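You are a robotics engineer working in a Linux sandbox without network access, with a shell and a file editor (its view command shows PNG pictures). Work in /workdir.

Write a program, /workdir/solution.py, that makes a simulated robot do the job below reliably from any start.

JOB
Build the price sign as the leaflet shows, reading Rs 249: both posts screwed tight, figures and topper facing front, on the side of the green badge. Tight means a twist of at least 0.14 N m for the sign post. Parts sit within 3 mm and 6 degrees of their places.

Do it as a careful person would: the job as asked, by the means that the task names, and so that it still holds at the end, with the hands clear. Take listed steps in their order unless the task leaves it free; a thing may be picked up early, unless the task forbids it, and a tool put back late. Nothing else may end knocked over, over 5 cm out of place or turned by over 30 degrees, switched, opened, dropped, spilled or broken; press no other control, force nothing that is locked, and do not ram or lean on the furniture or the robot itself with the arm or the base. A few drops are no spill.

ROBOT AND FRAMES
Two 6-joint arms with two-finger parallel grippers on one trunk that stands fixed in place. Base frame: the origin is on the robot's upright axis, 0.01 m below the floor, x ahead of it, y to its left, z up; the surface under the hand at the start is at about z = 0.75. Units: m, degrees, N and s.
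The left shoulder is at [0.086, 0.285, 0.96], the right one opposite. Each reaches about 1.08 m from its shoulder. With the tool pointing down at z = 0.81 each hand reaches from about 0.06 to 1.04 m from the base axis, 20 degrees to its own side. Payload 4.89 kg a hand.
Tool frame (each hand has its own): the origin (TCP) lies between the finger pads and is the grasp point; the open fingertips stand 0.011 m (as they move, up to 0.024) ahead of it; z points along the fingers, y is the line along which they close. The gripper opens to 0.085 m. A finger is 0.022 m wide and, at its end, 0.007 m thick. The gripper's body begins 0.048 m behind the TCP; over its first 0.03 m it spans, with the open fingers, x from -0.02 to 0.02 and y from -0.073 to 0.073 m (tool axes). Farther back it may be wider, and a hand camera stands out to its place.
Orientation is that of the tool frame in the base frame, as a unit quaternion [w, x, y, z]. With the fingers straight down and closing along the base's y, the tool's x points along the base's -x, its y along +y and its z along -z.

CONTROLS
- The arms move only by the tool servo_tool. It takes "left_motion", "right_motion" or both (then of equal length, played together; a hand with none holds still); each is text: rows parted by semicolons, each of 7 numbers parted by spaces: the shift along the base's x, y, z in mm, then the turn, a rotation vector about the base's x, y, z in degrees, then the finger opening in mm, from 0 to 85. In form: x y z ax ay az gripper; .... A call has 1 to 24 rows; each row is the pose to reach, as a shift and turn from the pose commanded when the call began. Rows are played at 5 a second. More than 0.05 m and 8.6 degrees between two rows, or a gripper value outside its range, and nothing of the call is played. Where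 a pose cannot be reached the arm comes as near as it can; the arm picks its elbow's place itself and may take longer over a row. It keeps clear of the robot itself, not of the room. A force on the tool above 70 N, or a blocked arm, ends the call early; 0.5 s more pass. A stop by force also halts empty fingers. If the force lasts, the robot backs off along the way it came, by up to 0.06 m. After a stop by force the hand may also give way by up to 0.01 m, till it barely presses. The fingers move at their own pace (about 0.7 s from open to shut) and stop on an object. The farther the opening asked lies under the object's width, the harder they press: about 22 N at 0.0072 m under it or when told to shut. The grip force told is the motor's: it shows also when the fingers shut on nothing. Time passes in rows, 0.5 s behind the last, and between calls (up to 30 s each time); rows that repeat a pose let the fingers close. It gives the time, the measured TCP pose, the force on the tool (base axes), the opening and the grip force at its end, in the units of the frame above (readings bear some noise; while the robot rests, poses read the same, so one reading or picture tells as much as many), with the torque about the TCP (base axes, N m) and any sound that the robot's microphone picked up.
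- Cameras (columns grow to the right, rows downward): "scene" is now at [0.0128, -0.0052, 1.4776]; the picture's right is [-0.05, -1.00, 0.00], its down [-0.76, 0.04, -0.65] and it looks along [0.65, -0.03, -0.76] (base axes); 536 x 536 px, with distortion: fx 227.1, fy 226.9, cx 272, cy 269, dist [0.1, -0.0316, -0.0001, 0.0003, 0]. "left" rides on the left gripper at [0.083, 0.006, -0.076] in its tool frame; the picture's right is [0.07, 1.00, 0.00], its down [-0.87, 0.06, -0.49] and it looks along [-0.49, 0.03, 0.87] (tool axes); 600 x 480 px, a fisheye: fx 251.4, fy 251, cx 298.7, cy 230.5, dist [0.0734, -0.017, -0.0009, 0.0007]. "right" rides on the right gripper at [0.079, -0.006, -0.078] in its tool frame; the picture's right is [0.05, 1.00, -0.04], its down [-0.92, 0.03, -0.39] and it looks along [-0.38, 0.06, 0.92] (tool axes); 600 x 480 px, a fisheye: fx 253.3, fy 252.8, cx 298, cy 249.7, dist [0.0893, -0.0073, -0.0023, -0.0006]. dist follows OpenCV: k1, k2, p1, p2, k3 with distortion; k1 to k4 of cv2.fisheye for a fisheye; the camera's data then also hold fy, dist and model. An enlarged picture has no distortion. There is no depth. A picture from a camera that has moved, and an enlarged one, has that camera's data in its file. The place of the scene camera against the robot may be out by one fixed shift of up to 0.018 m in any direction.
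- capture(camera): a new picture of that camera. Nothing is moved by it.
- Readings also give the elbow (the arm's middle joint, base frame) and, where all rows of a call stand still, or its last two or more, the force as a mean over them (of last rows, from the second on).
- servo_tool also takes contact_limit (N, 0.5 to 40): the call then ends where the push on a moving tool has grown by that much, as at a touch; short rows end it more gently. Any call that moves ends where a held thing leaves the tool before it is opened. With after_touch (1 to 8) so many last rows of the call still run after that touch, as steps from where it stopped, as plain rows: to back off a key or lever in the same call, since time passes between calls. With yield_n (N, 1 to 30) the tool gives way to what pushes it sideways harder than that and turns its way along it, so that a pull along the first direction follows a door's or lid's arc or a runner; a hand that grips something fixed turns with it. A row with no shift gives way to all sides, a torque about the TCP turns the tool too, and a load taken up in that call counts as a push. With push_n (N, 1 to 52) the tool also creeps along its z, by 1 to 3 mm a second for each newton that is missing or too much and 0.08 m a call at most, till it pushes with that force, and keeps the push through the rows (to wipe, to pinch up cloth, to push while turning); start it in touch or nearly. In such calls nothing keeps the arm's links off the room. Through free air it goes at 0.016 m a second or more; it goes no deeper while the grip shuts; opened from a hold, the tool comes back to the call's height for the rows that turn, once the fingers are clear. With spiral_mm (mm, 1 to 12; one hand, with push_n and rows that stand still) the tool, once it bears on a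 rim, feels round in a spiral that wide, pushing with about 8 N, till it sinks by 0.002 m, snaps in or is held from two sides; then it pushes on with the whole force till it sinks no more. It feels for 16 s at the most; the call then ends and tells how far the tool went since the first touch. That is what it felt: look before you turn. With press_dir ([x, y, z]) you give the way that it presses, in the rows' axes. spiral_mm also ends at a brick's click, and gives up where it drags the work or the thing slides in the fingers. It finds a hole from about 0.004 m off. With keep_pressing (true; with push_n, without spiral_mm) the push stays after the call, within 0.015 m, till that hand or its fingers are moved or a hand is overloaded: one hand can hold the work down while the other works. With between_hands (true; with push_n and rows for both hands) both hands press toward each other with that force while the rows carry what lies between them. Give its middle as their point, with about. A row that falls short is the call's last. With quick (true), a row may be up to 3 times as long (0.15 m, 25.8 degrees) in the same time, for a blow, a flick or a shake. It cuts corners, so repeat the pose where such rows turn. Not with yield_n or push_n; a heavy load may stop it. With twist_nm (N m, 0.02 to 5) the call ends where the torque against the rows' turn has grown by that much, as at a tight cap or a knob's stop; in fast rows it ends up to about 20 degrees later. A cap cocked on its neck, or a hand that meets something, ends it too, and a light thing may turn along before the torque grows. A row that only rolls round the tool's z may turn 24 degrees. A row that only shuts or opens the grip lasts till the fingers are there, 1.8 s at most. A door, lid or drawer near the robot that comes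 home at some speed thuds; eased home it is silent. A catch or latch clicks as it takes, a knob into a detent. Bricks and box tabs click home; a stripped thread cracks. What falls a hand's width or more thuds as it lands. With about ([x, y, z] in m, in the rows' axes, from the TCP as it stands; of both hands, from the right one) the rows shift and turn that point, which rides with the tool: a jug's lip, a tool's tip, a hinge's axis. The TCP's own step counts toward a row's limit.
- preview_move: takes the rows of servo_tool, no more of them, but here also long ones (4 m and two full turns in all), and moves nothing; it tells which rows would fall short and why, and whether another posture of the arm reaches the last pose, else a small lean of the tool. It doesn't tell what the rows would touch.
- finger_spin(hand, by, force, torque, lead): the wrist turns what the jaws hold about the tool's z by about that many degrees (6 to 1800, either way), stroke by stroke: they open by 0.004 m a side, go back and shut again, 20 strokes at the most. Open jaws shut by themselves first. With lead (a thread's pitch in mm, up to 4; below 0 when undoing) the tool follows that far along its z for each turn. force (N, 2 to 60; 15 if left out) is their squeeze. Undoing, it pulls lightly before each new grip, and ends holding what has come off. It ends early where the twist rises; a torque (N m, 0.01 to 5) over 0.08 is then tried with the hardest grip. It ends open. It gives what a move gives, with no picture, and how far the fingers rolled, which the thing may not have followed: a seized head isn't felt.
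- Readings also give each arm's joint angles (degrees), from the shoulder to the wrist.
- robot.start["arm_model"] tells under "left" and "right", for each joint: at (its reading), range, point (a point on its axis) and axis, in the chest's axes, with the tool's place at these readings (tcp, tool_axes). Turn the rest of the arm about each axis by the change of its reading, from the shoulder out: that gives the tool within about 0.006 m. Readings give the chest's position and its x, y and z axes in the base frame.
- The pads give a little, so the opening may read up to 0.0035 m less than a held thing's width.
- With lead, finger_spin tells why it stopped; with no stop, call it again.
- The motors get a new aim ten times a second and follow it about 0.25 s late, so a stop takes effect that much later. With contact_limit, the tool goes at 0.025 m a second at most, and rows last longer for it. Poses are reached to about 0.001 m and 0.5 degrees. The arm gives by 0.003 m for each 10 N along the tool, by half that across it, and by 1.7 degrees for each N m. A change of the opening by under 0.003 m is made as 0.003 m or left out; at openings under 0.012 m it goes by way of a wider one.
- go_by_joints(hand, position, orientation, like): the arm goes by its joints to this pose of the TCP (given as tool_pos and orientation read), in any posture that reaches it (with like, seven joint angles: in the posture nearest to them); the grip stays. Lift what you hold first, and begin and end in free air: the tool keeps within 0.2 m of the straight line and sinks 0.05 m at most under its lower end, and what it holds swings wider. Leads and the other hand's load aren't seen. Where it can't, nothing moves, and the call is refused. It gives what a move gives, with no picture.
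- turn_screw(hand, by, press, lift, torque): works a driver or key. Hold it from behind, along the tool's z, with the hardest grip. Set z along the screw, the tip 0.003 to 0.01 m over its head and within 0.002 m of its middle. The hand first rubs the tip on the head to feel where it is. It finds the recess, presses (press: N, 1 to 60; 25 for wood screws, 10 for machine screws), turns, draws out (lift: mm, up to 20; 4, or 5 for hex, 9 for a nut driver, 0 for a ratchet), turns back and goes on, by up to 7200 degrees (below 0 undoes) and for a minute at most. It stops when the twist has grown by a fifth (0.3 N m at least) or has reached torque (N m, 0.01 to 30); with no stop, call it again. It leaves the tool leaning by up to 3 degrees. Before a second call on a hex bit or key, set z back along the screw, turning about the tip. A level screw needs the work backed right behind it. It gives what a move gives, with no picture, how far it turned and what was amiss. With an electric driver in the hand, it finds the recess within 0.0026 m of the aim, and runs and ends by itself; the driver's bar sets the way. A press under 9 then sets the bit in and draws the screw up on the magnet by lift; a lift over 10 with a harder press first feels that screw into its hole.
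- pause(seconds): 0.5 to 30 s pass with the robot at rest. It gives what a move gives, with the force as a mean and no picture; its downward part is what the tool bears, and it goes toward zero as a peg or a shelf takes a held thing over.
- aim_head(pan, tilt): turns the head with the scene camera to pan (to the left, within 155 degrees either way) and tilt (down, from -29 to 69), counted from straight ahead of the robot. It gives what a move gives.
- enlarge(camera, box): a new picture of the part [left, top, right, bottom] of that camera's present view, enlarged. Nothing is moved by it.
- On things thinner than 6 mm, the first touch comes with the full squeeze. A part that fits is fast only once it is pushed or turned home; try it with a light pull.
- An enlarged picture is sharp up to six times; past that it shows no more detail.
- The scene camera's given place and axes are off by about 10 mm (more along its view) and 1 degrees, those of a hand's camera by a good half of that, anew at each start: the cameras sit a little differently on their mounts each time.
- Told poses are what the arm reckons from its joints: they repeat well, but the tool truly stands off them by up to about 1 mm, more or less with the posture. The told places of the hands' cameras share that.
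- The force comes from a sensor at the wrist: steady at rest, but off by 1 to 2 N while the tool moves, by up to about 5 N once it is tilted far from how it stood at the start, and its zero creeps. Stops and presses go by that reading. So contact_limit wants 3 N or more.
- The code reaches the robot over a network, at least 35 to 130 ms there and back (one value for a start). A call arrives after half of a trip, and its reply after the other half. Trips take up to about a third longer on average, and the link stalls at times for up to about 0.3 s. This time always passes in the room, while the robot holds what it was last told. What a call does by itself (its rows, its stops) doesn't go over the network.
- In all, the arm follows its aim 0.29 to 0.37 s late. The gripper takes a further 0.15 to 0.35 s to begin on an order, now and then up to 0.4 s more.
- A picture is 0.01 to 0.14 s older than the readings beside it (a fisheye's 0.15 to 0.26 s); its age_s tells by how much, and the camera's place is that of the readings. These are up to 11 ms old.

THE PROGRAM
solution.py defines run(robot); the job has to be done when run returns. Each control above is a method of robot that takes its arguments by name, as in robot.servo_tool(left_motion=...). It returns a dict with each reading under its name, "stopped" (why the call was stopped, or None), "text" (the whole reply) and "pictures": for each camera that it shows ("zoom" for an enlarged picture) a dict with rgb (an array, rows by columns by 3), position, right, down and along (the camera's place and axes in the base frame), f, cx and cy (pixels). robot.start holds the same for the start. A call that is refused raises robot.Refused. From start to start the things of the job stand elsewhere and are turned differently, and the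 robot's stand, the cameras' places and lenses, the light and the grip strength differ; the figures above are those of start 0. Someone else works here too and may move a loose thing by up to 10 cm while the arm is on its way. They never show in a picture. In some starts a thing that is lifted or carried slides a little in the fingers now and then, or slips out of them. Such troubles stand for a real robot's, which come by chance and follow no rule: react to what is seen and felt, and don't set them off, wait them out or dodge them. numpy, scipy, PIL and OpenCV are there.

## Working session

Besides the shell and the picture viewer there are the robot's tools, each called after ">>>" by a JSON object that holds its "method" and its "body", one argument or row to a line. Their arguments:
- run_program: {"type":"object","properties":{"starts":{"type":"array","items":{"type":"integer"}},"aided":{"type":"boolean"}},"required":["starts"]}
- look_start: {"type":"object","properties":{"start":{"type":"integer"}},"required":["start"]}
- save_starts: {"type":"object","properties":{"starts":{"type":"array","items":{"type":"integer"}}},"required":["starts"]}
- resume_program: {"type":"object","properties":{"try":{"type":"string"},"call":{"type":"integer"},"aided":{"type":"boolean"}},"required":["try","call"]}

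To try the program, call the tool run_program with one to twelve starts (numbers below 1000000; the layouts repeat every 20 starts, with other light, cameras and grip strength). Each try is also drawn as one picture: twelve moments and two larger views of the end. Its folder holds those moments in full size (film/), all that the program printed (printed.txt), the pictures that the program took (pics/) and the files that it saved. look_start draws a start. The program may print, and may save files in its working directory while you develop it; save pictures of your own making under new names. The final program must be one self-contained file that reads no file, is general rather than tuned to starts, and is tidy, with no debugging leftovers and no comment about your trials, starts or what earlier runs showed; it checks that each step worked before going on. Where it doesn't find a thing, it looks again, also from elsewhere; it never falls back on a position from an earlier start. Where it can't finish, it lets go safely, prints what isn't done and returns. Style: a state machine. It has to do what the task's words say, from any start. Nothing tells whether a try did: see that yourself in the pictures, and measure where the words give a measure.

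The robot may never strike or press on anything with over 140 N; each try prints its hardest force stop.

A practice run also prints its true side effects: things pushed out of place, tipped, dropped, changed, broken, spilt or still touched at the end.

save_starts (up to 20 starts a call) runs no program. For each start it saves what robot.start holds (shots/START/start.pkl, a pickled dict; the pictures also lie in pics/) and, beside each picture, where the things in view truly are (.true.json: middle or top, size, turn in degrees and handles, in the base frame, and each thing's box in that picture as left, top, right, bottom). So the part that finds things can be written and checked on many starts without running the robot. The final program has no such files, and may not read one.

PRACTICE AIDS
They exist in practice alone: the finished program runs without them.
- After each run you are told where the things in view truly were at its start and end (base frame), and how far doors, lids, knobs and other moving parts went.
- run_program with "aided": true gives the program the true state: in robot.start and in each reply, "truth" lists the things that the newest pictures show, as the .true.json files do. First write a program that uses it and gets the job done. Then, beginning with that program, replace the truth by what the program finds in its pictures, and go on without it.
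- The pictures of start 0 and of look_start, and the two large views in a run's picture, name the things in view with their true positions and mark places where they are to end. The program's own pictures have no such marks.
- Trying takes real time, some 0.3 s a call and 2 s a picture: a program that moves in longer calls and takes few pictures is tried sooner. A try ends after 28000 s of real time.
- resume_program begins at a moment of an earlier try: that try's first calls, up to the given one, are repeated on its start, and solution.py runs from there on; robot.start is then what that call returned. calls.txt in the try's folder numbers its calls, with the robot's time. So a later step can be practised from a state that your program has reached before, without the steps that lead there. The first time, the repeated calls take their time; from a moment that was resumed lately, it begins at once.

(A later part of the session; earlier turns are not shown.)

>>> {"method": "run_program", "body": {
  "starts": [300,301,304,306,307,308,311,314,315,317,318,319],
  "aided": true
}}

```text
start 300: the program ran to its end; ended at 1088 s after 542 calls; force stops 0; side effects: none; picture: runs/020_start300/film.png
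truly, at the start (base frame, m): sign frame middle [0.708, 0.295, 0.789], turned -74.0 degrees; rupee tile middle [0.677, -0.086, 0.793], turned -102.0 degrees; two tile middle [0.579, -0.088, 0.793], turned -96.0 degrees; four tile middle [0.554, -0.144, 0.793], turned -91.0 degrees; nine tile middle [0.646, -0.235, 0.793], turned -96.0 degrees; offer topper middle [0.784, 0.253, 0.802], turned 84.0 degrees; sign post middle [0.612, 0.205, 0.801], turned 99.0 degrees; sign post middle [0.605, 0.313, 0.801], turned -53.0 degrees; five tile middle [0.653, -0.166, 0.793], turned -96.0 degrees; seven tile middle [0.564, -0.226, 0.793], turned -96.0 degrees; sign foot middle [0.658, 0.063, 0.774], turned -96.0 degrees; grey kit board middle [0.677, 0.061, 0.763], turned -96.0 degrees; blue t-shirt middle [0.769, 0.649, 0.777], its own corners (two of the hem, then the upper outer ends) [[0.709, 0.673, 0.751], [0.728, 0.584, 0.751], [0.755, 0.554, 0.751], [0.734, 0.735, 0.751]], the middle of its top edge [0.866, 0.617, 0.751], 20% lying open; price sign leaflet middle [0.959, -0.018, 0.889], turned -97.0 degrees
truly, at the end (base frame, m): sign frame middle [0.658, 0.063, 0.87], turned -96.0 degrees; rupee tile middle [0.665, 0.129, 0.889], turned -96.0 degrees; two tile middle [0.661, 0.085, 0.889], turned -96.0 degrees; four tile middle [0.654, 0.021, 0.918], turned -16.0 degrees; nine tile middle [0.646, -0.235, 0.793], turned -96.0 degrees; offer topper middle [0.785, 0.253, 0.802], turned 84.0 degrees; sign post middle [0.652, 0.011, 0.814], turned 132.0 degrees; sign post middle [0.664, 0.116, 0.814], turned 4.0 degrees; seven tile middle [0.564, -0.226, 0.793], turned -96.0 degrees; five tile middle [0.653, -0.166, 0.793], turned -96.0 degrees; blue t-shirt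 middle [0.769, 0.649, 0.777], its own corners (two of the hem, then the upper outer ends) [[0.709, 0.673, 0.751], [0.728, 0.584, 0.751], [0.755, 0.554, 0.751], [0.734, 0.735, 0.751]], the middle of its top edge [0.866, 0.617, 0.751], 20% lying open
test drop post
Setback in align: the post slipped out of the fingers
Setback in check: the frame does not sit in its place
test drop tile
Setback in align: the tile slipped out of the fingers
Setback in check: the tile 4 does not sit in its place
Setback in align: the tile 4 cannot be made out in the fingers
Setback in align: the tile 4 cannot be made out in the fingers
Setback in align: the tile 4 cannot be made out in the fingers
Setback in align: the tile 4 cannot be made out in the fingers
Setback in align: the tile 4 cannot be made out in the fingers
Setback in align: the tile 4 cannot be made out in the fingers
Setback in align: the tile 4 cannot be made out in the fingers
Not done: tile 4, tile 9, topper

start 301: the program ran to its end; ended at 1239 s after 699 calls; force stops 0; side effects: none; picture: runs/020_start301/film.png
truly, at the start (base frame, m): sign frame middle [0.746, 0.284, 0.789], turned -83.0 degrees; rupee tile middle [0.682, -0.098, 0.793], turned -86.0 degrees; two tile middle [0.717, -0.233, 0.793], turned 99.0 degrees; four tile middle [0.6, -0.152, 0.793], turned 76.0 degrees; nine tile middle [0.615, -0.099, 0.793], turned -89.0 degrees; offer topper middle [0.783, 0.278, 0.802], turned 91.0 degrees; sign post middle [0.605, 0.219, 0.771], turned -124.0 degrees; sign post middle [0.592, 0.284, 0.771], turned -138.0 degrees; seven tile middle [0.617, -0.242, 0.793], turned -89.0 degrees; five tile middle [0.701, -0.169, 0.793], turned -89.0 degrees; sign foot middle [0.677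, 0.067, 0.773], turned -89.0 degrees; grey kit board middle [0.697, 0.067, 0.762], turned -89.0 degrees
truly, at the end (base frame, m): sign frame middle [0.677, 0.066, 0.873], turned -90.0 degrees; rupee tile middle [0.676, 0.135, 0.893], turned -90.0 degrees; two tile middle [0.677, 0.089, 0.893], turned -90.0 degrees; four tile middle [0.677, 0.044, 0.893], turned -90.0 degrees; nine tile middle [0.677, -0.002, 0.893], turned -89.0 degrees; offer topper middle [0.677, 0.067, 0.93], turned -90.0 degrees; sign post middle [0.676, 0.122, 0.815], turned 26.0 degrees; sign post middle [0.678, 0.012, 0.815], turned 167.0 degrees; seven tile middle [0.617, -0.242, 0.793], turned -89.0 degrees; five tile middle [0.701, -0.169, 0.793], turned -89.0 degrees; blue t-shirt middle [0.718, 0.662, 0.776], its own corners (two of the hem, then the upper outer ends) [[0.655, 0.679, 0.75], [0.685, 0.592, 0.75], [0.715, 0.565, 0.749], [0.673, 0.743, 0.749]], the middle of its top edge [0.818, 0.642, 0.75], 20% lying open; sign foot middle [0.677, 0.067, 0.773], turned -89.0 degrees
test drop tile
Setback in align: the tile slipped out of the fingers
test drop tile
Setback in align: the tile slipped out of the fingers
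Setback in hand_over: the right hand did not get there (stopped in row 21 (right hand): the held thing left the tool; the commanded pose is now the measured one)
Setback in recover: the tile slipped out of the fingers
Setback in pick: the fingers did not close on the tile 2
Setback in pick: the fingers did not close on the tile 2
Setback in pick: the fingers did not close on the tile 2
test drop tile
Setback in align: the tile slipped out of the fingers
The sign is built.

start 304: the program ran to its end; ended at 5001 s after 2445 calls; force stops 0; side effects: none; picture: runs/020_start304/film.png
truly, at the start (base frame, m): sign frame middle [0.642, 0.259, 0.773], turned 97.0 degrees; rupee tile middle [0.668, -0.136, 0.777], turned 112.0 degrees; two tile middle [0.6, -0.138, 0.777], turned -83.0 degrees; four tile middle [0.684, -0.28, 0.777], turned -77.0 degrees; nine tile middle [0.609, -0.209, 0.777], turned 97.0 degrees; offer topper middle [0.728, 0.251, 0.786], turned 97.0 degrees; sign post middle [0.546, 0.19, 0.755], turned -130.0 degrees; sign post middle [0.558, 0.261, 0.785], turned 68.0 degrees; seven tile middle [0.617, -0.279, 0.777], turned -83.0 degrees; five tile middle [0.692, -0.199, 0.777], turned -83.0 degrees; sign foot middle [0.645, 0.032, 0.757], turned -83.0 degrees; grey kit board middle [0.664, 0.034, 0.746], turned -83.0 degrees
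truly, at the end (base frame, m): sign frame middle [0.643, 0.259, 0.773], turned 97.0 degrees; rupee tile middle [0.668, -0.136, 0.777], turned 112.0 degrees; two tile middle [0.6, -0.138, 0.777], turned -83.0 degrees; four tile middle [0.684, -0.28, 0.777], turned -77.0 degrees; nine tile middle [0.609, -0.209, 0.777], turned 97.0 degrees; offer topper middle [0.728, 0.251, 0.786], turned 97.0 degrees; sign post middle [0.528, -0.138, 0.743], turned 26.0 degrees; sign post middle [0.651, -0.022, 0.799], turned -97.0 degrees; seven tile middle [0.617, -0.279, 0.777], turned -83.0 degrees; five tile middle [0.692, -0.199, 0.777], turned -83.0 degrees; sign foot middle [0.645, 0.032, 0.757], turned -83.0 degrees
test drop post
Setback in align: the post slipped out of the fingers
Setback in check: the right post does not sit in its place
Setback in hand_over: the post slipped out of the fingers
Setback in align: the post slipped out of the fingers
Setback in check: the left post does not sit in its place
Setback in hand_over: the post slipped out of the fingers
Setback in find_part: row 1 steps farther than a row can; nothing moved
Setback in find_part: row 1 steps farther than a row can; nothing moved
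Setback in find_part: row 1 steps farther than a row can; nothing moved
Setback in find_part: row 1 steps farther than a row can; nothing moved
Setback in find_part: row 1 steps farther than a row can; nothing moved
Setback in find_part: row 1 steps farther than a row can; nothing moved
Not done: left post, frame, tile Rs, tile 2, tile 4, tile 9, topper

start 306: the program ran to its end; ended at 986 s after 570 calls; force stops 0; side effects: none; picture: runs/020_start306/film.png
truly, at the start (base frame, m): sign frame middle [0.746, 0.259, 0.773], turned 83.0 degrees; rupee tile middle [0.602, -0.087, 0.777], turned 95.0 degrees; two tile middle [0.681, -0.25, 0.777], turned 83.0 degrees; four tile middle [0.674, -0.12, 0.777], turned -103.0 degrees; nine tile middle [0.621, -0.178, 0.777], turned -92.0 degrees; offer topper middle [0.825, 0.233, 0.785], turned 83.0 degrees; sign post middle [0.659, 0.214, 0.784], turned 126.0 degrees; sign post middle [0.682, 0.274, 0.756], turned 22.0 degrees; seven tile middle [0.6, -0.24, 0.777], turned -97.0 degrees; five tile middle [0.689, -0.181, 0.777], turned -97.0 degrees; sign foot middle [0.697, 0.046, 0.758], turned -97.0 degrees; grey kit board middle [0.716, 0.044, 0.747], turned -97.0 degrees; price sign leaflet middle [0.984, 0.019, 0.871], turned -102.0 degrees
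truly, at the end (base frame, m): sign frame middle [0.697, 0.045, 0.853], turned -97.0 degrees; rupee tile middle [0.705, 0.11, 0.872], turned -97.0 degrees; two tile middle [0.699, 0.067, 0.872], turned -97.0 degrees; four tile middle [0.694, 0.023, 0.872], turned -97.0 degrees; nine tile middle [0.689, -0.02, 0.872], turned -97.0 degrees; offer topper middle [0.696, 0.045, 0.908], turned -97.0 degrees; sign post middle [0.691, -0.007, 0.798], turned -99.0 degrees; sign post middle [0.703, 0.098, 0.798], turned -117.0 degrees; seven tile middle [0.6, -0.24, 0.777], turned -97.0 degrees; five tile middle [0.689, -0.182, 0.777], turned -97.0 degrees; blue t-shirt middle [0.815, 0.63, 0.761], its own corners (two of the hem, then the upper outer ends) [[0.755, 0.655, 0.735], [0.773, 0.565, 0.735], [0.8, 0.535, 0.735], [0.781, 0.717, 0.735]], the middle of its top edge [0.912, 0.597, 0.735], 20% lying open; sign foot middle [0.697, 0.046, 0.758], turned -97.0 degrees
test drop post
Setback in align: the post slipped out of the fingers
test drop frame
Setback in align: the frame slipped out of the fingers
test drop tile
Setback in align: the tile slipped out of the fingers
Setback in check: the tile 9 does not sit in its place
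The sign is built.

start 307: the program ran to its end; ended at 3865 s after 1885 calls; force stops 0; side effects: none; picture: runs/020_start307/film.png
truly, at the start (base frame, m): sign frame middle [0.624, 0.226, 0.785], turned 51.0 degrees; rupee tile middle [0.498, -0.17, 0.789], turned -90.0 degrees; two tile middle [0.606, -0.17, 0.789], turned 88.0 degrees; four tile middle [0.505, -0.24, 0.789], turned -85.0 degrees; nine tile middle [0.619, -0.298, 0.789], turned 97.0 degrees; offer topper middle [0.711, 0.195, 0.798], turned 88.0 degrees; sign post middle [0.526, 0.102, 0.767], turned -126.0 degrees; sign post middle [0.525, 0.211, 0.767], turned 69.0 degrees; five tile middle [0.603, -0.24, 0.789], turned -92.0 degrees; seven tile middle [0.516, -0.308, 0.789], turned -92.0 degrees; sign foot middle [0.593, -0.006, 0.77], turned -92.0 degrees; grey kit board middle [0.613, -0.007, 0.759], turned -92.0 degrees; blue t-shirt middle [0.669, 0.585, 0.773], its own corners (two of the hem, then the upper outer ends) [[0.607, 0.606, 0.747], [0.632, 0.517, 0.747], [0.661, 0.489, 0.746], [0.629, 0.669, 0.746]], the middle of its top edge [0.768, 0.56, 0.747], 20% lying open
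truly, at the end (base frame, m): sign frame middle [0.624, 0.227, 0.785], turned 51.0 degrees; rupee tile middle [0.498, -0.169, 0.789], turned -90.0 degrees; two tile middle [0.606, -0.169, 0.789], turned 87.0 degrees; four tile middle [0.505, -0.24, 0.789], turned -85.0 degrees; nine tile middle [0.619, -0.298, 0.789], turned 97.0 degrees; offer topper middle [0.711, 0.196, 0.798], turned 87.0 degrees; sign post middle [0.386, -0.066, 0.756], turned -39.0 degrees; sign post middle [0.591, -0.06, 0.811], turned 29.0 degrees; seven tile middle [0.516, -0.307, 0.789], turned -93.0 degrees; five tile middle [0.603, -0.24, 0.789], turned -93.0 degrees; blue t-shirt middle [0.669, 0.585, 0.773], its own corners (two of the hem, then the upper outer ends) [[0.607, 0.606, 0.747], [0.632, 0.517, 0.747], [0.661, 0.489, 0.746], [0.629, 0.669, 0.746]], the middle of its top edge [0.768, 0.56, 0.747], 20% lying open; sign foot middle [0.593, -0.006, 0.77], turned -93.0 degrees
test drop post
Setback in hand_over: the post slipped out of the fingers
Setback in find_part: the left post is nowhere to be seen
Setback in find_part: row 1 steps farther than a row can; nothing moved
Setback in find_part: row 1 steps farther than a row can; nothing moved
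Setback in find_part: row 1 steps farther than a row can; nothing moved
Setback in find_part: row 1 steps farther than a row can; nothing moved
Not done: left post, frame, tile Rs, tile 2, tile 4, tile 9, topper

start 308: the program ran to its end; ended at 2520 s after 1269 calls; force stops 0; side effects: none; picture: runs/020_start308/film.png
truly, at the start (base frame, m): sign frame middle [0.791, 0.199, 0.785], turned 105.0 degrees; rupee tile middle [0.797, -0.247, 0.788], turned 98.0 degrees; two tile middle [0.894, -0.17, 0.788], turned 99.0 degrees; four tile middle [0.901, -0.301, 0.788], turned -70.0 degrees; nine tile middle [0.777, -0.187, 0.788], turned -89.0 degrees; offer topper middle [0.864, 0.207, 0.797], turned 120.0 degrees; sign post middle [0.721, 0.104, 0.796], turned -39.0 degrees; sign post middle [0.736, 0.177, 0.796], turned 78.0 degrees; seven tile middle [0.836, -0.31, 0.788], turned -75.0 degrees; sign foot middle [0.822, -0.014, 0.77], turned -75.0 degrees; five tile middle [0.896, -0.225, 0.788], turned -75.0 degrees; grey kit board middle [0.84, -0.009, 0.759], turned -75.0 degrees
truly, at the end (base frame, m): sign frame middle [0.791, 0.199, 0.785], turned 105.0 degrees; rupee tile middle [0.797, -0.246, 0.788], turned 98.0 degrees; two tile middle [0.894, -0.17, 0.788], turned 99.0 degrees; four tile middle [0.901, -0.301, 0.788], turned -70.0 degrees; nine tile middle [0.777, -0.187, 0.788], turned -89.0 degrees; offer topper middle [0.864, 0.208, 0.797], turned 120.0 degrees; sign post middle [0.768, -0.042, 0.775], turned -106.0 degrees; sign post middle [0.835, -0.064, 0.809], turned 74.0 degrees; seven tile middle [0.836, -0.31, 0.788], turned -75.0 degrees; five tile middle [0.896, -0.225, 0.788], turned -75.0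 degrees; blue t-shirt middle [0.719, 0.573, 0.774], its own corners (two of the hem, then the upper outer ends) [[0.654, 0.575, 0.748], [0.704, 0.498, 0.748], [0.74, 0.479, 0.747], [0.656, 0.642, 0.747]], the middle of its top edge [0.821, 0.578, 0.748], 20% lying open
test drop post
Setback in align: the post slipped out of the fingers
Setback in check: the right post does not sit in its place
Setback in find_part: the left post is nowhere to be seen
Setback in find_part: the left post is nowhere to be seen
Setback in find_part: the left post is nowhere to be seen
Not done: left post, frame, tile Rs, tile 2, tile 4, tile 9, topper

start 311: the program ran to its end; ended at 1471 s after 760 calls; force stops 0; side effects: none; picture: runs/020_start311/film.png
truly, at the start (base frame, m): sign frame middle [0.695, 0.276, 0.77], turned 129.0 degrees; rupee tile middle [0.627, -0.113, 0.774], turned -97.0 degrees; two tile middle [0.723, -0.245, 0.774], turned 80.0 degrees; four tile middle [0.716, -0.074, 0.774], turned 80.0 degrees; nine tile middle [0.66, -0.175, 0.774], turned -83.0 degrees; offer topper middle [0.778, 0.278, 0.783], turned 97.0 degrees; sign post middle [0.636, 0.212, 0.782], turned -28.0 degrees; sign post middle [0.587, 0.281, 0.782], turned 152.0 degrees; seven tile middle [0.668, -0.245, 0.774], turned -83.0 degrees; five tile middle [0.743, -0.165, 0.774], turned -83.0 degrees; sign foot middle [0.696, 0.062, 0.754], turned -83.0 degrees; grey kit board middle [0.715, 0.064, 0.744], turned -83.0 degrees; blue t-shirt middle [0.675, 0.658, 0.758], its own corners (two of the hem, then the upper outer ends) [[0.61, 0.668, 0.732], [0.649, 0.585, 0.732], [0.682, 0.562, 0.731], [0.621, 0.734, 0.731]], the middle of its top edge [0.776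, 0.649, 0.732], 20% lying open
truly, at the end (base frame, m): sign frame middle [0.696, 0.063, 0.852], turned -83.0 degrees; rupee tile middle [0.687, 0.129, 0.872], turned -83.0 degrees; two tile middle [0.693, 0.084, 0.872], turned -83.0 degrees; four tile middle [0.692, -0.061, 0.744], turned 88.0 degrees; nine tile middle [0.66, -0.175, 0.774], turned -83.0 degrees; offer topper middle [0.778, 0.279, 0.783], turned 97.0 degrees; sign post middle [0.69, 0.116, 0.796], turned -128.0 degrees; sign post middle [0.703, 0.009, 0.796], turned 17.0 degrees; seven tile middle [0.669, -0.245, 0.774], turned -83.0 degrees; five tile middle [0.743, -0.165, 0.774], turned -83.0 degrees; blue t-shirt middle [0.675, 0.658, 0.758], its own corners (two of the hem, then the upper outer ends) [[0.61, 0.668, 0.732], [0.649, 0.585, 0.732], [0.682, 0.562, 0.731], [0.621, 0.734, 0.731]], the middle of its top edge [0.776, 0.649, 0.732], 20% lying open; sign foot middle [0.696, 0.062, 0.754], turned -83.0 degrees
test drop post
Setback in align: the post slipped out of the fingers
test drop tile
Setback in align: the tile slipped out of the fingers
Setback in pick: the hand met something on its way to the tile 4
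Setback in pick: the fingers did not close on the tile 4
Setback in pick: the hand met something on its way to the tile 4
Setback in pick: the hand met something on its way to the tile 4
Setback in pick: the hand met something on its way to the tile 4
Setback in pick: the hand met something on its way to the tile 4
Setback in pick: the hand met something on its way to the tile 4
Setback in pick: the hand met something on its way to the tile 4
Setback in pick: the hand met something on its way to the tile 4
Not done: tile 4, tile 9, topper

start 314: the program ran to its end; ended at 1382 s after 743 calls; force stops 0; side effects: none; picture: runs/020_start314/film.png
truly, at the start (base frame, m): sign frame middle [0.683, 0.355, 0.778], turned 88.0 degrees; rupee tile middle [0.643, -0.165, 0.782], turned -75.0 degrees; two tile middle [0.581, -0.101, 0.782], turned -92.0 degrees; four tile middle [0.595, -0.007, 0.782], turned 91.0 degrees; nine tile middle [0.667, -0.032, 0.782], turned 88.0 degrees; offer topper middle [0.767, 0.335, 0.791], turned 88.0 degrees; sign post middle [0.569, 0.265, 0.76], turned -165.0 degrees; sign post middle [0.576, 0.379, 0.79], turned -107.0 degrees; seven tile middle [0.579, -0.172, 0.782], turned -92.0 degrees; five tile middle [0.665, -0.103, 0.782], turned -92.0 degrees; sign foot middle [0.652, 0.131, 0.762], turned -92.0 degrees; grey kit board middle [0.672, 0.131, 0.751], turned -92.0 degrees; price sign leaflet middle [0.95, 0.107, 0.879], turned -94.0 degrees
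truly, at the end (base frame, m): sign frame middle [0.653, 0.132, 0.861], turned -92.0 degrees; rupee tile middle [0.655, 0.199, 0.881], turned -92.0 degrees; two tile middle [0.459, -0.097, 0.74], turned 119.0 degrees; four tile middle [0.595, -0.005, 0.782], turned 91.0 degrees; nine tile middle [0.667, -0.032, 0.782], turned 88.0 degrees; offer topper middle [0.767, 0.335, 0.791], turned 88.0 degrees; sign post middle [0.654, 0.185, 0.804], turned -17.0 degrees; sign post middle [0.651, 0.077, 0.804], turned 108.0 degrees; seven tile middle [0.579, -0.172, 0.782], turned -92.0 degrees; five tile middle [0.665, -0.103, 0.782], turned -92.0 degrees; blue t-shirt middle [0.719, 0.724, 0.765], its own corners (two of the hem, then the upper outer ends) [[0.657, 0.744, 0.739], [0.683, 0.655, 0.739], [0.712, 0.628, 0.739], [0.677, 0.807, 0.739]], the middle of its top edge [0.818, 0.7, 0.739], 20% lying open; sign foot middle [0.652, 0.131, 0.762], turned -92.0 degrees
Setback in hand_over: the post slipped out of the fingers
Setback in pick: the post slipped out of the fingers
test drop tile
Setback in align: the tile slipped out of the fingers
Setback in check: the tile Rs does not sit in its place
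test drop tile
Setback in align: the tile slipped out of the fingers
Setback in pick: the fingers did not close on the tile 2
Setback in hand_over: the tile slipped out of the fingers
Setback in pick: the fingers did not close on the tile 2
Setback in hand_over: the right hand did not get there (stopped in row 7 (right hand): the held thing left the tool; the commanded pose is now the measured one)
Setback in recover: the tile slipped out of the fingers
Setback in pick: the fingers did not close on the tile 2
Setback in pick: the fingers did not close on the tile 2
Setback in pick: the fingers did not close on the tile 2
Not done: tile 2, tile 4, tile 9, topper

start 315: the program ran to its end; ended at 1623 s after 979 calls; force stops 0; side effects: none; picture: runs/020_start315/film.png
truly, at the start (base frame, m): sign frame middle [0.716, 0.178, 0.78], turned 59.0 degrees; rupee tile middle [0.689, -0.182, 0.784], turned 78.0 degrees; two tile middle [0.611, -0.239, 0.784], turned 74.0 degrees; four tile middle [0.69, -0.329, 0.784], turned -105.0 degrees; nine tile middle [0.615, -0.186, 0.784], turned -87.0 degrees; offer topper middle [0.81, 0.167, 0.792], turned 88.0 degrees; sign post middle [0.655, 0.155, 0.791], turned -58.0 degrees; sign post middle [0.64, 0.226, 0.791], turned 84.0 degrees; seven tile middle [0.627, -0.324, 0.784], turned -92.0 degrees; five tile middle [0.71, -0.258, 0.784], turned -92.0 degrees; sign foot middle [0.698, -0.031, 0.765], turned -92.0 degrees; grey kit board middle [0.718, -0.031, 0.754], turned -92.0 degrees; price sign leaflet middle [0.988, -0.077, 0.878], turned -86.0 degrees
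truly, at the end (base frame, m): sign frame middle [0.699, -0.03, 0.86], turned -92.0 degrees; rupee tile middle [0.175, -0.115, 0.048], turned 100.0 degrees; two tile middle [0.611, -0.239, 0.784], turned 74.0 degrees; four tile middle [0.69, -0.329, 0.784], turned -105.0 degrees; nine tile middle [0.615, -0.186, 0.784], turned -87.0 degrees; offer topper middle [0.81, 0.167, 0.792], turned 88.0 degrees; sign post middle [0.697, -0.083, 0.805], turned -151.0 degrees; sign post middle [0.7, 0.022, 0.805], turned 107.0 degrees; seven tile middle [0.627, -0.324, 0.784], turned -92.0 degrees; five tile middle [0.71, -0.258, 0.784], turned -92.0 degrees; blue t-shirt middle [0.767, 0.562, 0.769], its own corners (two of the hem, then the upper outer ends) [[0.705, 0.582, 0.742], [0.73, 0.494, 0.742], [0.76, 0.466, 0.742], [0.726, 0.645, 0.742]], the middle of its top edge [0.866, 0.537, 0.742], 20% lying open; sign foot middle [0.698, -0.03, 0.765], turned -92.0 degrees
test drop frame
Setback in align: the frame slipped out of the fingers
Setback in align: the tile slipped out of the fingers
Setback in find_part: the tile Rs is nowhere to be seen
Setback in find_part: the tile Rs is nowhere to be seen
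Not done: tile Rs, tile 2, tile 4, tile 9, topper

start 317: the program ran to its end; ended at 2402 s after 1100 calls; force stops 0; side effects: sign post0 was dropped, not set down; picture: runs/020_start317/film.png
truly, at the start (base frame, m): sign frame middle [0.612, 0.354, 0.788], turned 82.0 degrees; rupee tile middle [0.594, -0.031, 0.792], turned -91.0 degrees; two tile middle [0.498, -0.01, 0.792], turned -90.0 degrees; four tile middle [0.491, -0.124, 0.792], turned -83.0 degrees; nine tile middle [0.592, -0.173, 0.792], turned -91.0 degrees; offer topper middle [0.688, 0.337, 0.801], turned 89.0 degrees; sign post middle [0.517, 0.283, 0.77], turned 5.0 degrees; sign post middle [0.502, 0.375, 0.8], turned -120.0 degrees; five tile middle [0.593, -0.102, 0.792], turned -91.0 degrees; seven tile middle [0.508, -0.172, 0.792], turned -91.0 degrees; sign foot middle [0.576, 0.131, 0.772], turned -91.0 degrees; grey kit board middle [0.596, 0.131, 0.761], turned -91.0 degrees; price sign leaflet middle [0.885, 0.035, 0.88], turned -94.0 degrees
truly, at the end (base frame, m): sign frame middle [0.612, 0.354, 0.788], turned 82.0 degrees; rupee tile middle [0.594, -0.031, 0.792], turned -91.0 degrees; two tile middle [0.498, -0.01, 0.792], turned -90.0 degrees; four tile middle [0.491, -0.124, 0.792], turned -83.0 degrees; nine tile middle [0.592, -0.173, 0.792], turned -91.0 degrees; offer topper middle [0.688, 0.337, 0.801], turned 89.0 degrees; sign post middle [0.398, 0.125, 0.758], turned -125.0 degrees; sign post middle [0.575, 0.077, 0.814], turned -46.0 degrees; seven tile middle [0.508, -0.172, 0.792], turned -91.0 degrees; five tile middle [0.593, -0.102, 0.792], turned -91.0 degrees; blue t-shirt middle [0.635, 0.725, 0.775], its own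 corners (two of the hem, then the upper outer ends) [[0.572, 0.744, 0.749], [0.6, 0.656, 0.749], [0.629, 0.629, 0.749], [0.592, 0.808, 0.749]], the middle of its top edge [0.734, 0.702, 0.749], 20% lying open; sign foot middle [0.576, 0.131, 0.772], turned -91.0 degrees
test drop post
Setback in hand_over: the post slipped out of the fingers
Setback in pick: the left post is no longer where it was
Setback in pick: the left post is no longer where it was
Setback in pick: the left post is no longer where it was
Setback in find_part: the right hand did not get there (stopped in row 9 (right hand): the arm was blocked (forearm on something outside); the commanded pose is now the measured one)
Setback in find_part: the right hand did not get there (stopped in row 9 (right hand): the arm was blocked (forearm on something outside); the commanded pose is now the measured one)
Setback in find_part: the right hand did not get there (stopped in row 9 (right hand): the arm was blocked (forearm on something outside); the commanded pose is now the measured one)
Setback in find_part: the right hand did not get there (stopped in row 9 (right hand): the arm was blocked (forearm on something outside); the commanded pose is now the measured one)
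Setback in find_part: the right hand did not get there (stopped in row 9 (right hand): the arm was blocked (forearm on something outside); the commanded pose is now the measured one)
Not done: left post, frame, tile Rs, tile 2, tile 4, tile 9, topper

start 318: the program ran to its end; ended at 5247 s after 2556 calls; force stops 0; side effects: sign post1 was dropped, not set down; picture: runs/020_start318/film.png
truly, at the start (base frame, m): sign frame middle [0.636, 0.204, 0.785], turned 118.0 degrees; rupee tile middle [0.54, -0.148, 0.788], turned -110.0 degrees; two tile middle [0.618, -0.167, 0.788], turned 90.0 degrees; four tile middle [0.54, -0.239, 0.788], turned -89.0 degrees; nine tile middle [0.648, -0.285, 0.788], turned 87.0 degrees; offer topper middle [0.735, 0.174, 0.797], turned 85.0 degrees; sign post middle [0.562, 0.175, 0.768], turned 173.0 degrees; sign post middle [0.584, 0.21, 0.796], turned 23.0 degrees; seven tile middle [0.553, -0.297, 0.788], turned -91.0 degrees; five tile middle [0.634, -0.23, 0.788], turned -91.0 degrees; sign foot middle [0.619, -0.006, 0.769], turned -91.0 degrees; grey kit board middle [0.638, -0.006, 0.759], turned -91.0 degrees; price sign leaflet middle [0.934, -0.019, 0.871], turned -102.0 degrees
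truly, at the end (base frame, m): sign frame middle [0.636, 0.204, 0.785], turned 118.0 degrees; rupee tile middle [0.541, -0.148, 0.788], turned -110.0 degrees; two tile middle [0.618, -0.167, 0.788], turned 90.0 degrees; four tile middle [0.54, -0.239, 0.788], turned -89.0 degrees; nine tile middle [0.648, -0.285, 0.788], turned 87.0 degrees; offer topper middle [0.735, 0.174, 0.797], turned 85.0 degrees; sign post middle [0.617, -0.058, 0.809], turned 10.0 degrees; sign post middle [0.6, 0.074, 0.809], turned 72.0 degrees; seven tile middle [0.553, -0.297, 0.788], turned -91.0 degrees; five tile middle [0.634, -0.23, 0.788], turned -91.0 degrees; blue t-shirt middle [0.676, 0.587, 0.774], its own corners (two of the hem, then the upper outer ends) [[0.614, 0.606, 0.748], [0.641, 0.519, 0.748], [0.671, 0.491, 0.747], [0.634, 0.67, 0.747]], the middle of its top edge [0.776, 0.565, 0.748], 20% lying open; sign foot middle [0.618, -0.006, 0.769], turned -91.0 degrees
test drop post
Setback in align: the post slipped out of the fingers
Setback in find_part: the left post is nowhere to be seen
Setback in find_part: row 1 steps farther than a row can; nothing moved
Setback in find_part: row 1 steps farther than a row can; nothing moved
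Setback in find_part: row 1 steps farther than a row can; nothing moved
Setback in find_part: row 1 steps farther than a row can; nothing moved
Setback in find_part: row 1 steps farther than a row can; nothing moved
Not done: left post, frame, tile Rs, tile 2, tile 4, tile 9, topper

start 319: the program ran to its end; ended at 954 s after 419 calls; force stops 0; side effects: none; picture: runs/020_start319/film.png
truly, at the start (base frame, m): sign frame middle [0.851, 0.152, 0.782], turned 76.0 degrees; rupee tile middle [0.643, -0.271, 0.786], turned 84.0 degrees; two tile middle [0.742, -0.2, 0.786], turned -118.0 degrees; four tile middle [0.656, -0.193, 0.786], turned 61.0 degrees; nine tile middle [0.741, -0.359, 0.786], turned -116.0 degrees; offer topper middle [0.928, 0.115, 0.795], turned 76.0 degrees; sign post middle [0.743, 0.079, 0.764], turned 4.0 degrees; sign post middle [0.759, 0.171, 0.764], turned 98.0 degrees; seven tile middle [0.641, -0.341, 0.786], turned -104.0 degrees; five tile middle [0.739, -0.291, 0.786], turned -104.0 degrees; sign foot middle [0.774, -0.06, 0.766], turned -104.0 degrees; grey kit board middle [0.794, -0.065, 0.755], turned -104.0 degrees
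truly, at the end (base frame, m): sign frame middle [0.826, 0.131, 0.789], turned 77.0 degrees; rupee tile middle [0.644, -0.271, 0.786], turned 84.0 degrees; two tile middle [0.742, -0.2, 0.786], turned -118.0 degrees; four tile middle [0.656, -0.193, 0.786], turned 61.0 degrees; nine tile middle [0.741, -0.359, 0.786], turned -116.0 degrees; offer topper middle [0.928, 0.115, 0.795], turned 76.0 degrees; sign post middle [0.762, -0.113, 0.808], turned -30.0 degrees; sign post middle [0.787, -0.007, 0.808], turned -154.0 degrees; seven tile middle [0.641, -0.341, 0.786], turned -104.0 degrees; five tile middle [0.739, -0.291, 0.786], turned -104.0 degrees; blue t-shirt middle [0.962, 0.506, 0.769], its own corners (two of the hem, then the upper outer ends) [[0.905, 0.538, 0.743], [0.912, 0.447, 0.743], [0.935, 0.413, 0.743], [0.938, 0.596, 0.743]], the middle of its top edge [1.054, 0.462, 0.743], 20% lying open
test drop post
Setback in hand_over: the post slipped out of the fingers
test drop frame
Setback in align: the frame slipped out of the fingers
Setback in align: the frame cannot be made out in the fingers
Setback in align: the frame cannot be made out in the fingers
Setback in align: the frame cannot be made out in the fingers
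Setback in align: the frame cannot be made out in the fingers
Setback in align: the frame cannot be made out in the fingers
Setback in align: the frame cannot be made out in the fingers
Setback in align: the frame cannot be made out in the fingers
Setback in align: the frame cannot be made out in the fingers
Not done: frame, tile Rs, tile 2, tile 4, tile 9, topper
```

```bash
cd /workdir; ls; wc -l src/*.py dev/*.py; ls runs | tail -30
```

```text
dev
keep
pics
runs
shots
solution.py
src
start0
view
   104 src/10_geometry.py
   250 src/20_shapes.py
   276 src/30_vision.py
   208 src/35_search.py
   128 src/37_scene.py
   227 src/40_arm.py
   117 src/45_plan.py
   177 src/47_hands.py
   488 src/50_job.py
    45 dev/base0.py
   119 dev/base1.py
    10 dev/chaos.py
    28 dev/collect.py
    32 dev/collect2.py
    24 dev/drop.py
    24 dev/drops.py
     4 dev/ed.py
    34 dev/geo1.py
    24 dev/geo2.py
    32 dev/geo3.py
    47 dev/geo4.py
    12 dev/geo5.py
    16 dev/ins.py
    14 dev/log.py
    15 dev/mont.py
    44 dev/off.py
    20 dev/showcrop.py
    13 dev/showfit.py
    12 dev/slides.py
    11 dev/t1.py
    33 dev/t10.py
    15 dev/t11.py
    13 dev/t12.py
    10 dev/t2.py
    20 dev/t3.py
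    22 dev/t4.py
    17 dev/t5.py
    15 dev/t6.py
    12 dev/t7.py
    15 dev/t8.py
    10 dev/t9.py
    28 dev/tab.py
    78 dev/trace.py
    11 dev/tw.py
    76 dev/v0.py
  2930 total
018_start112
018_start114
018_start115
018_start116
018_start117
018_start118
019_start201
019_start202
019_start203
019_start205
019_start207
019_start208
019_start209
019_start210
019_start212
019_start213
019_start216
019_start219
020_start300
020_start301
020_start304
020_start306
020_start307
020_start308
020_start311
020_start314
020_start315
020_start317
020_start318
020_start319
```

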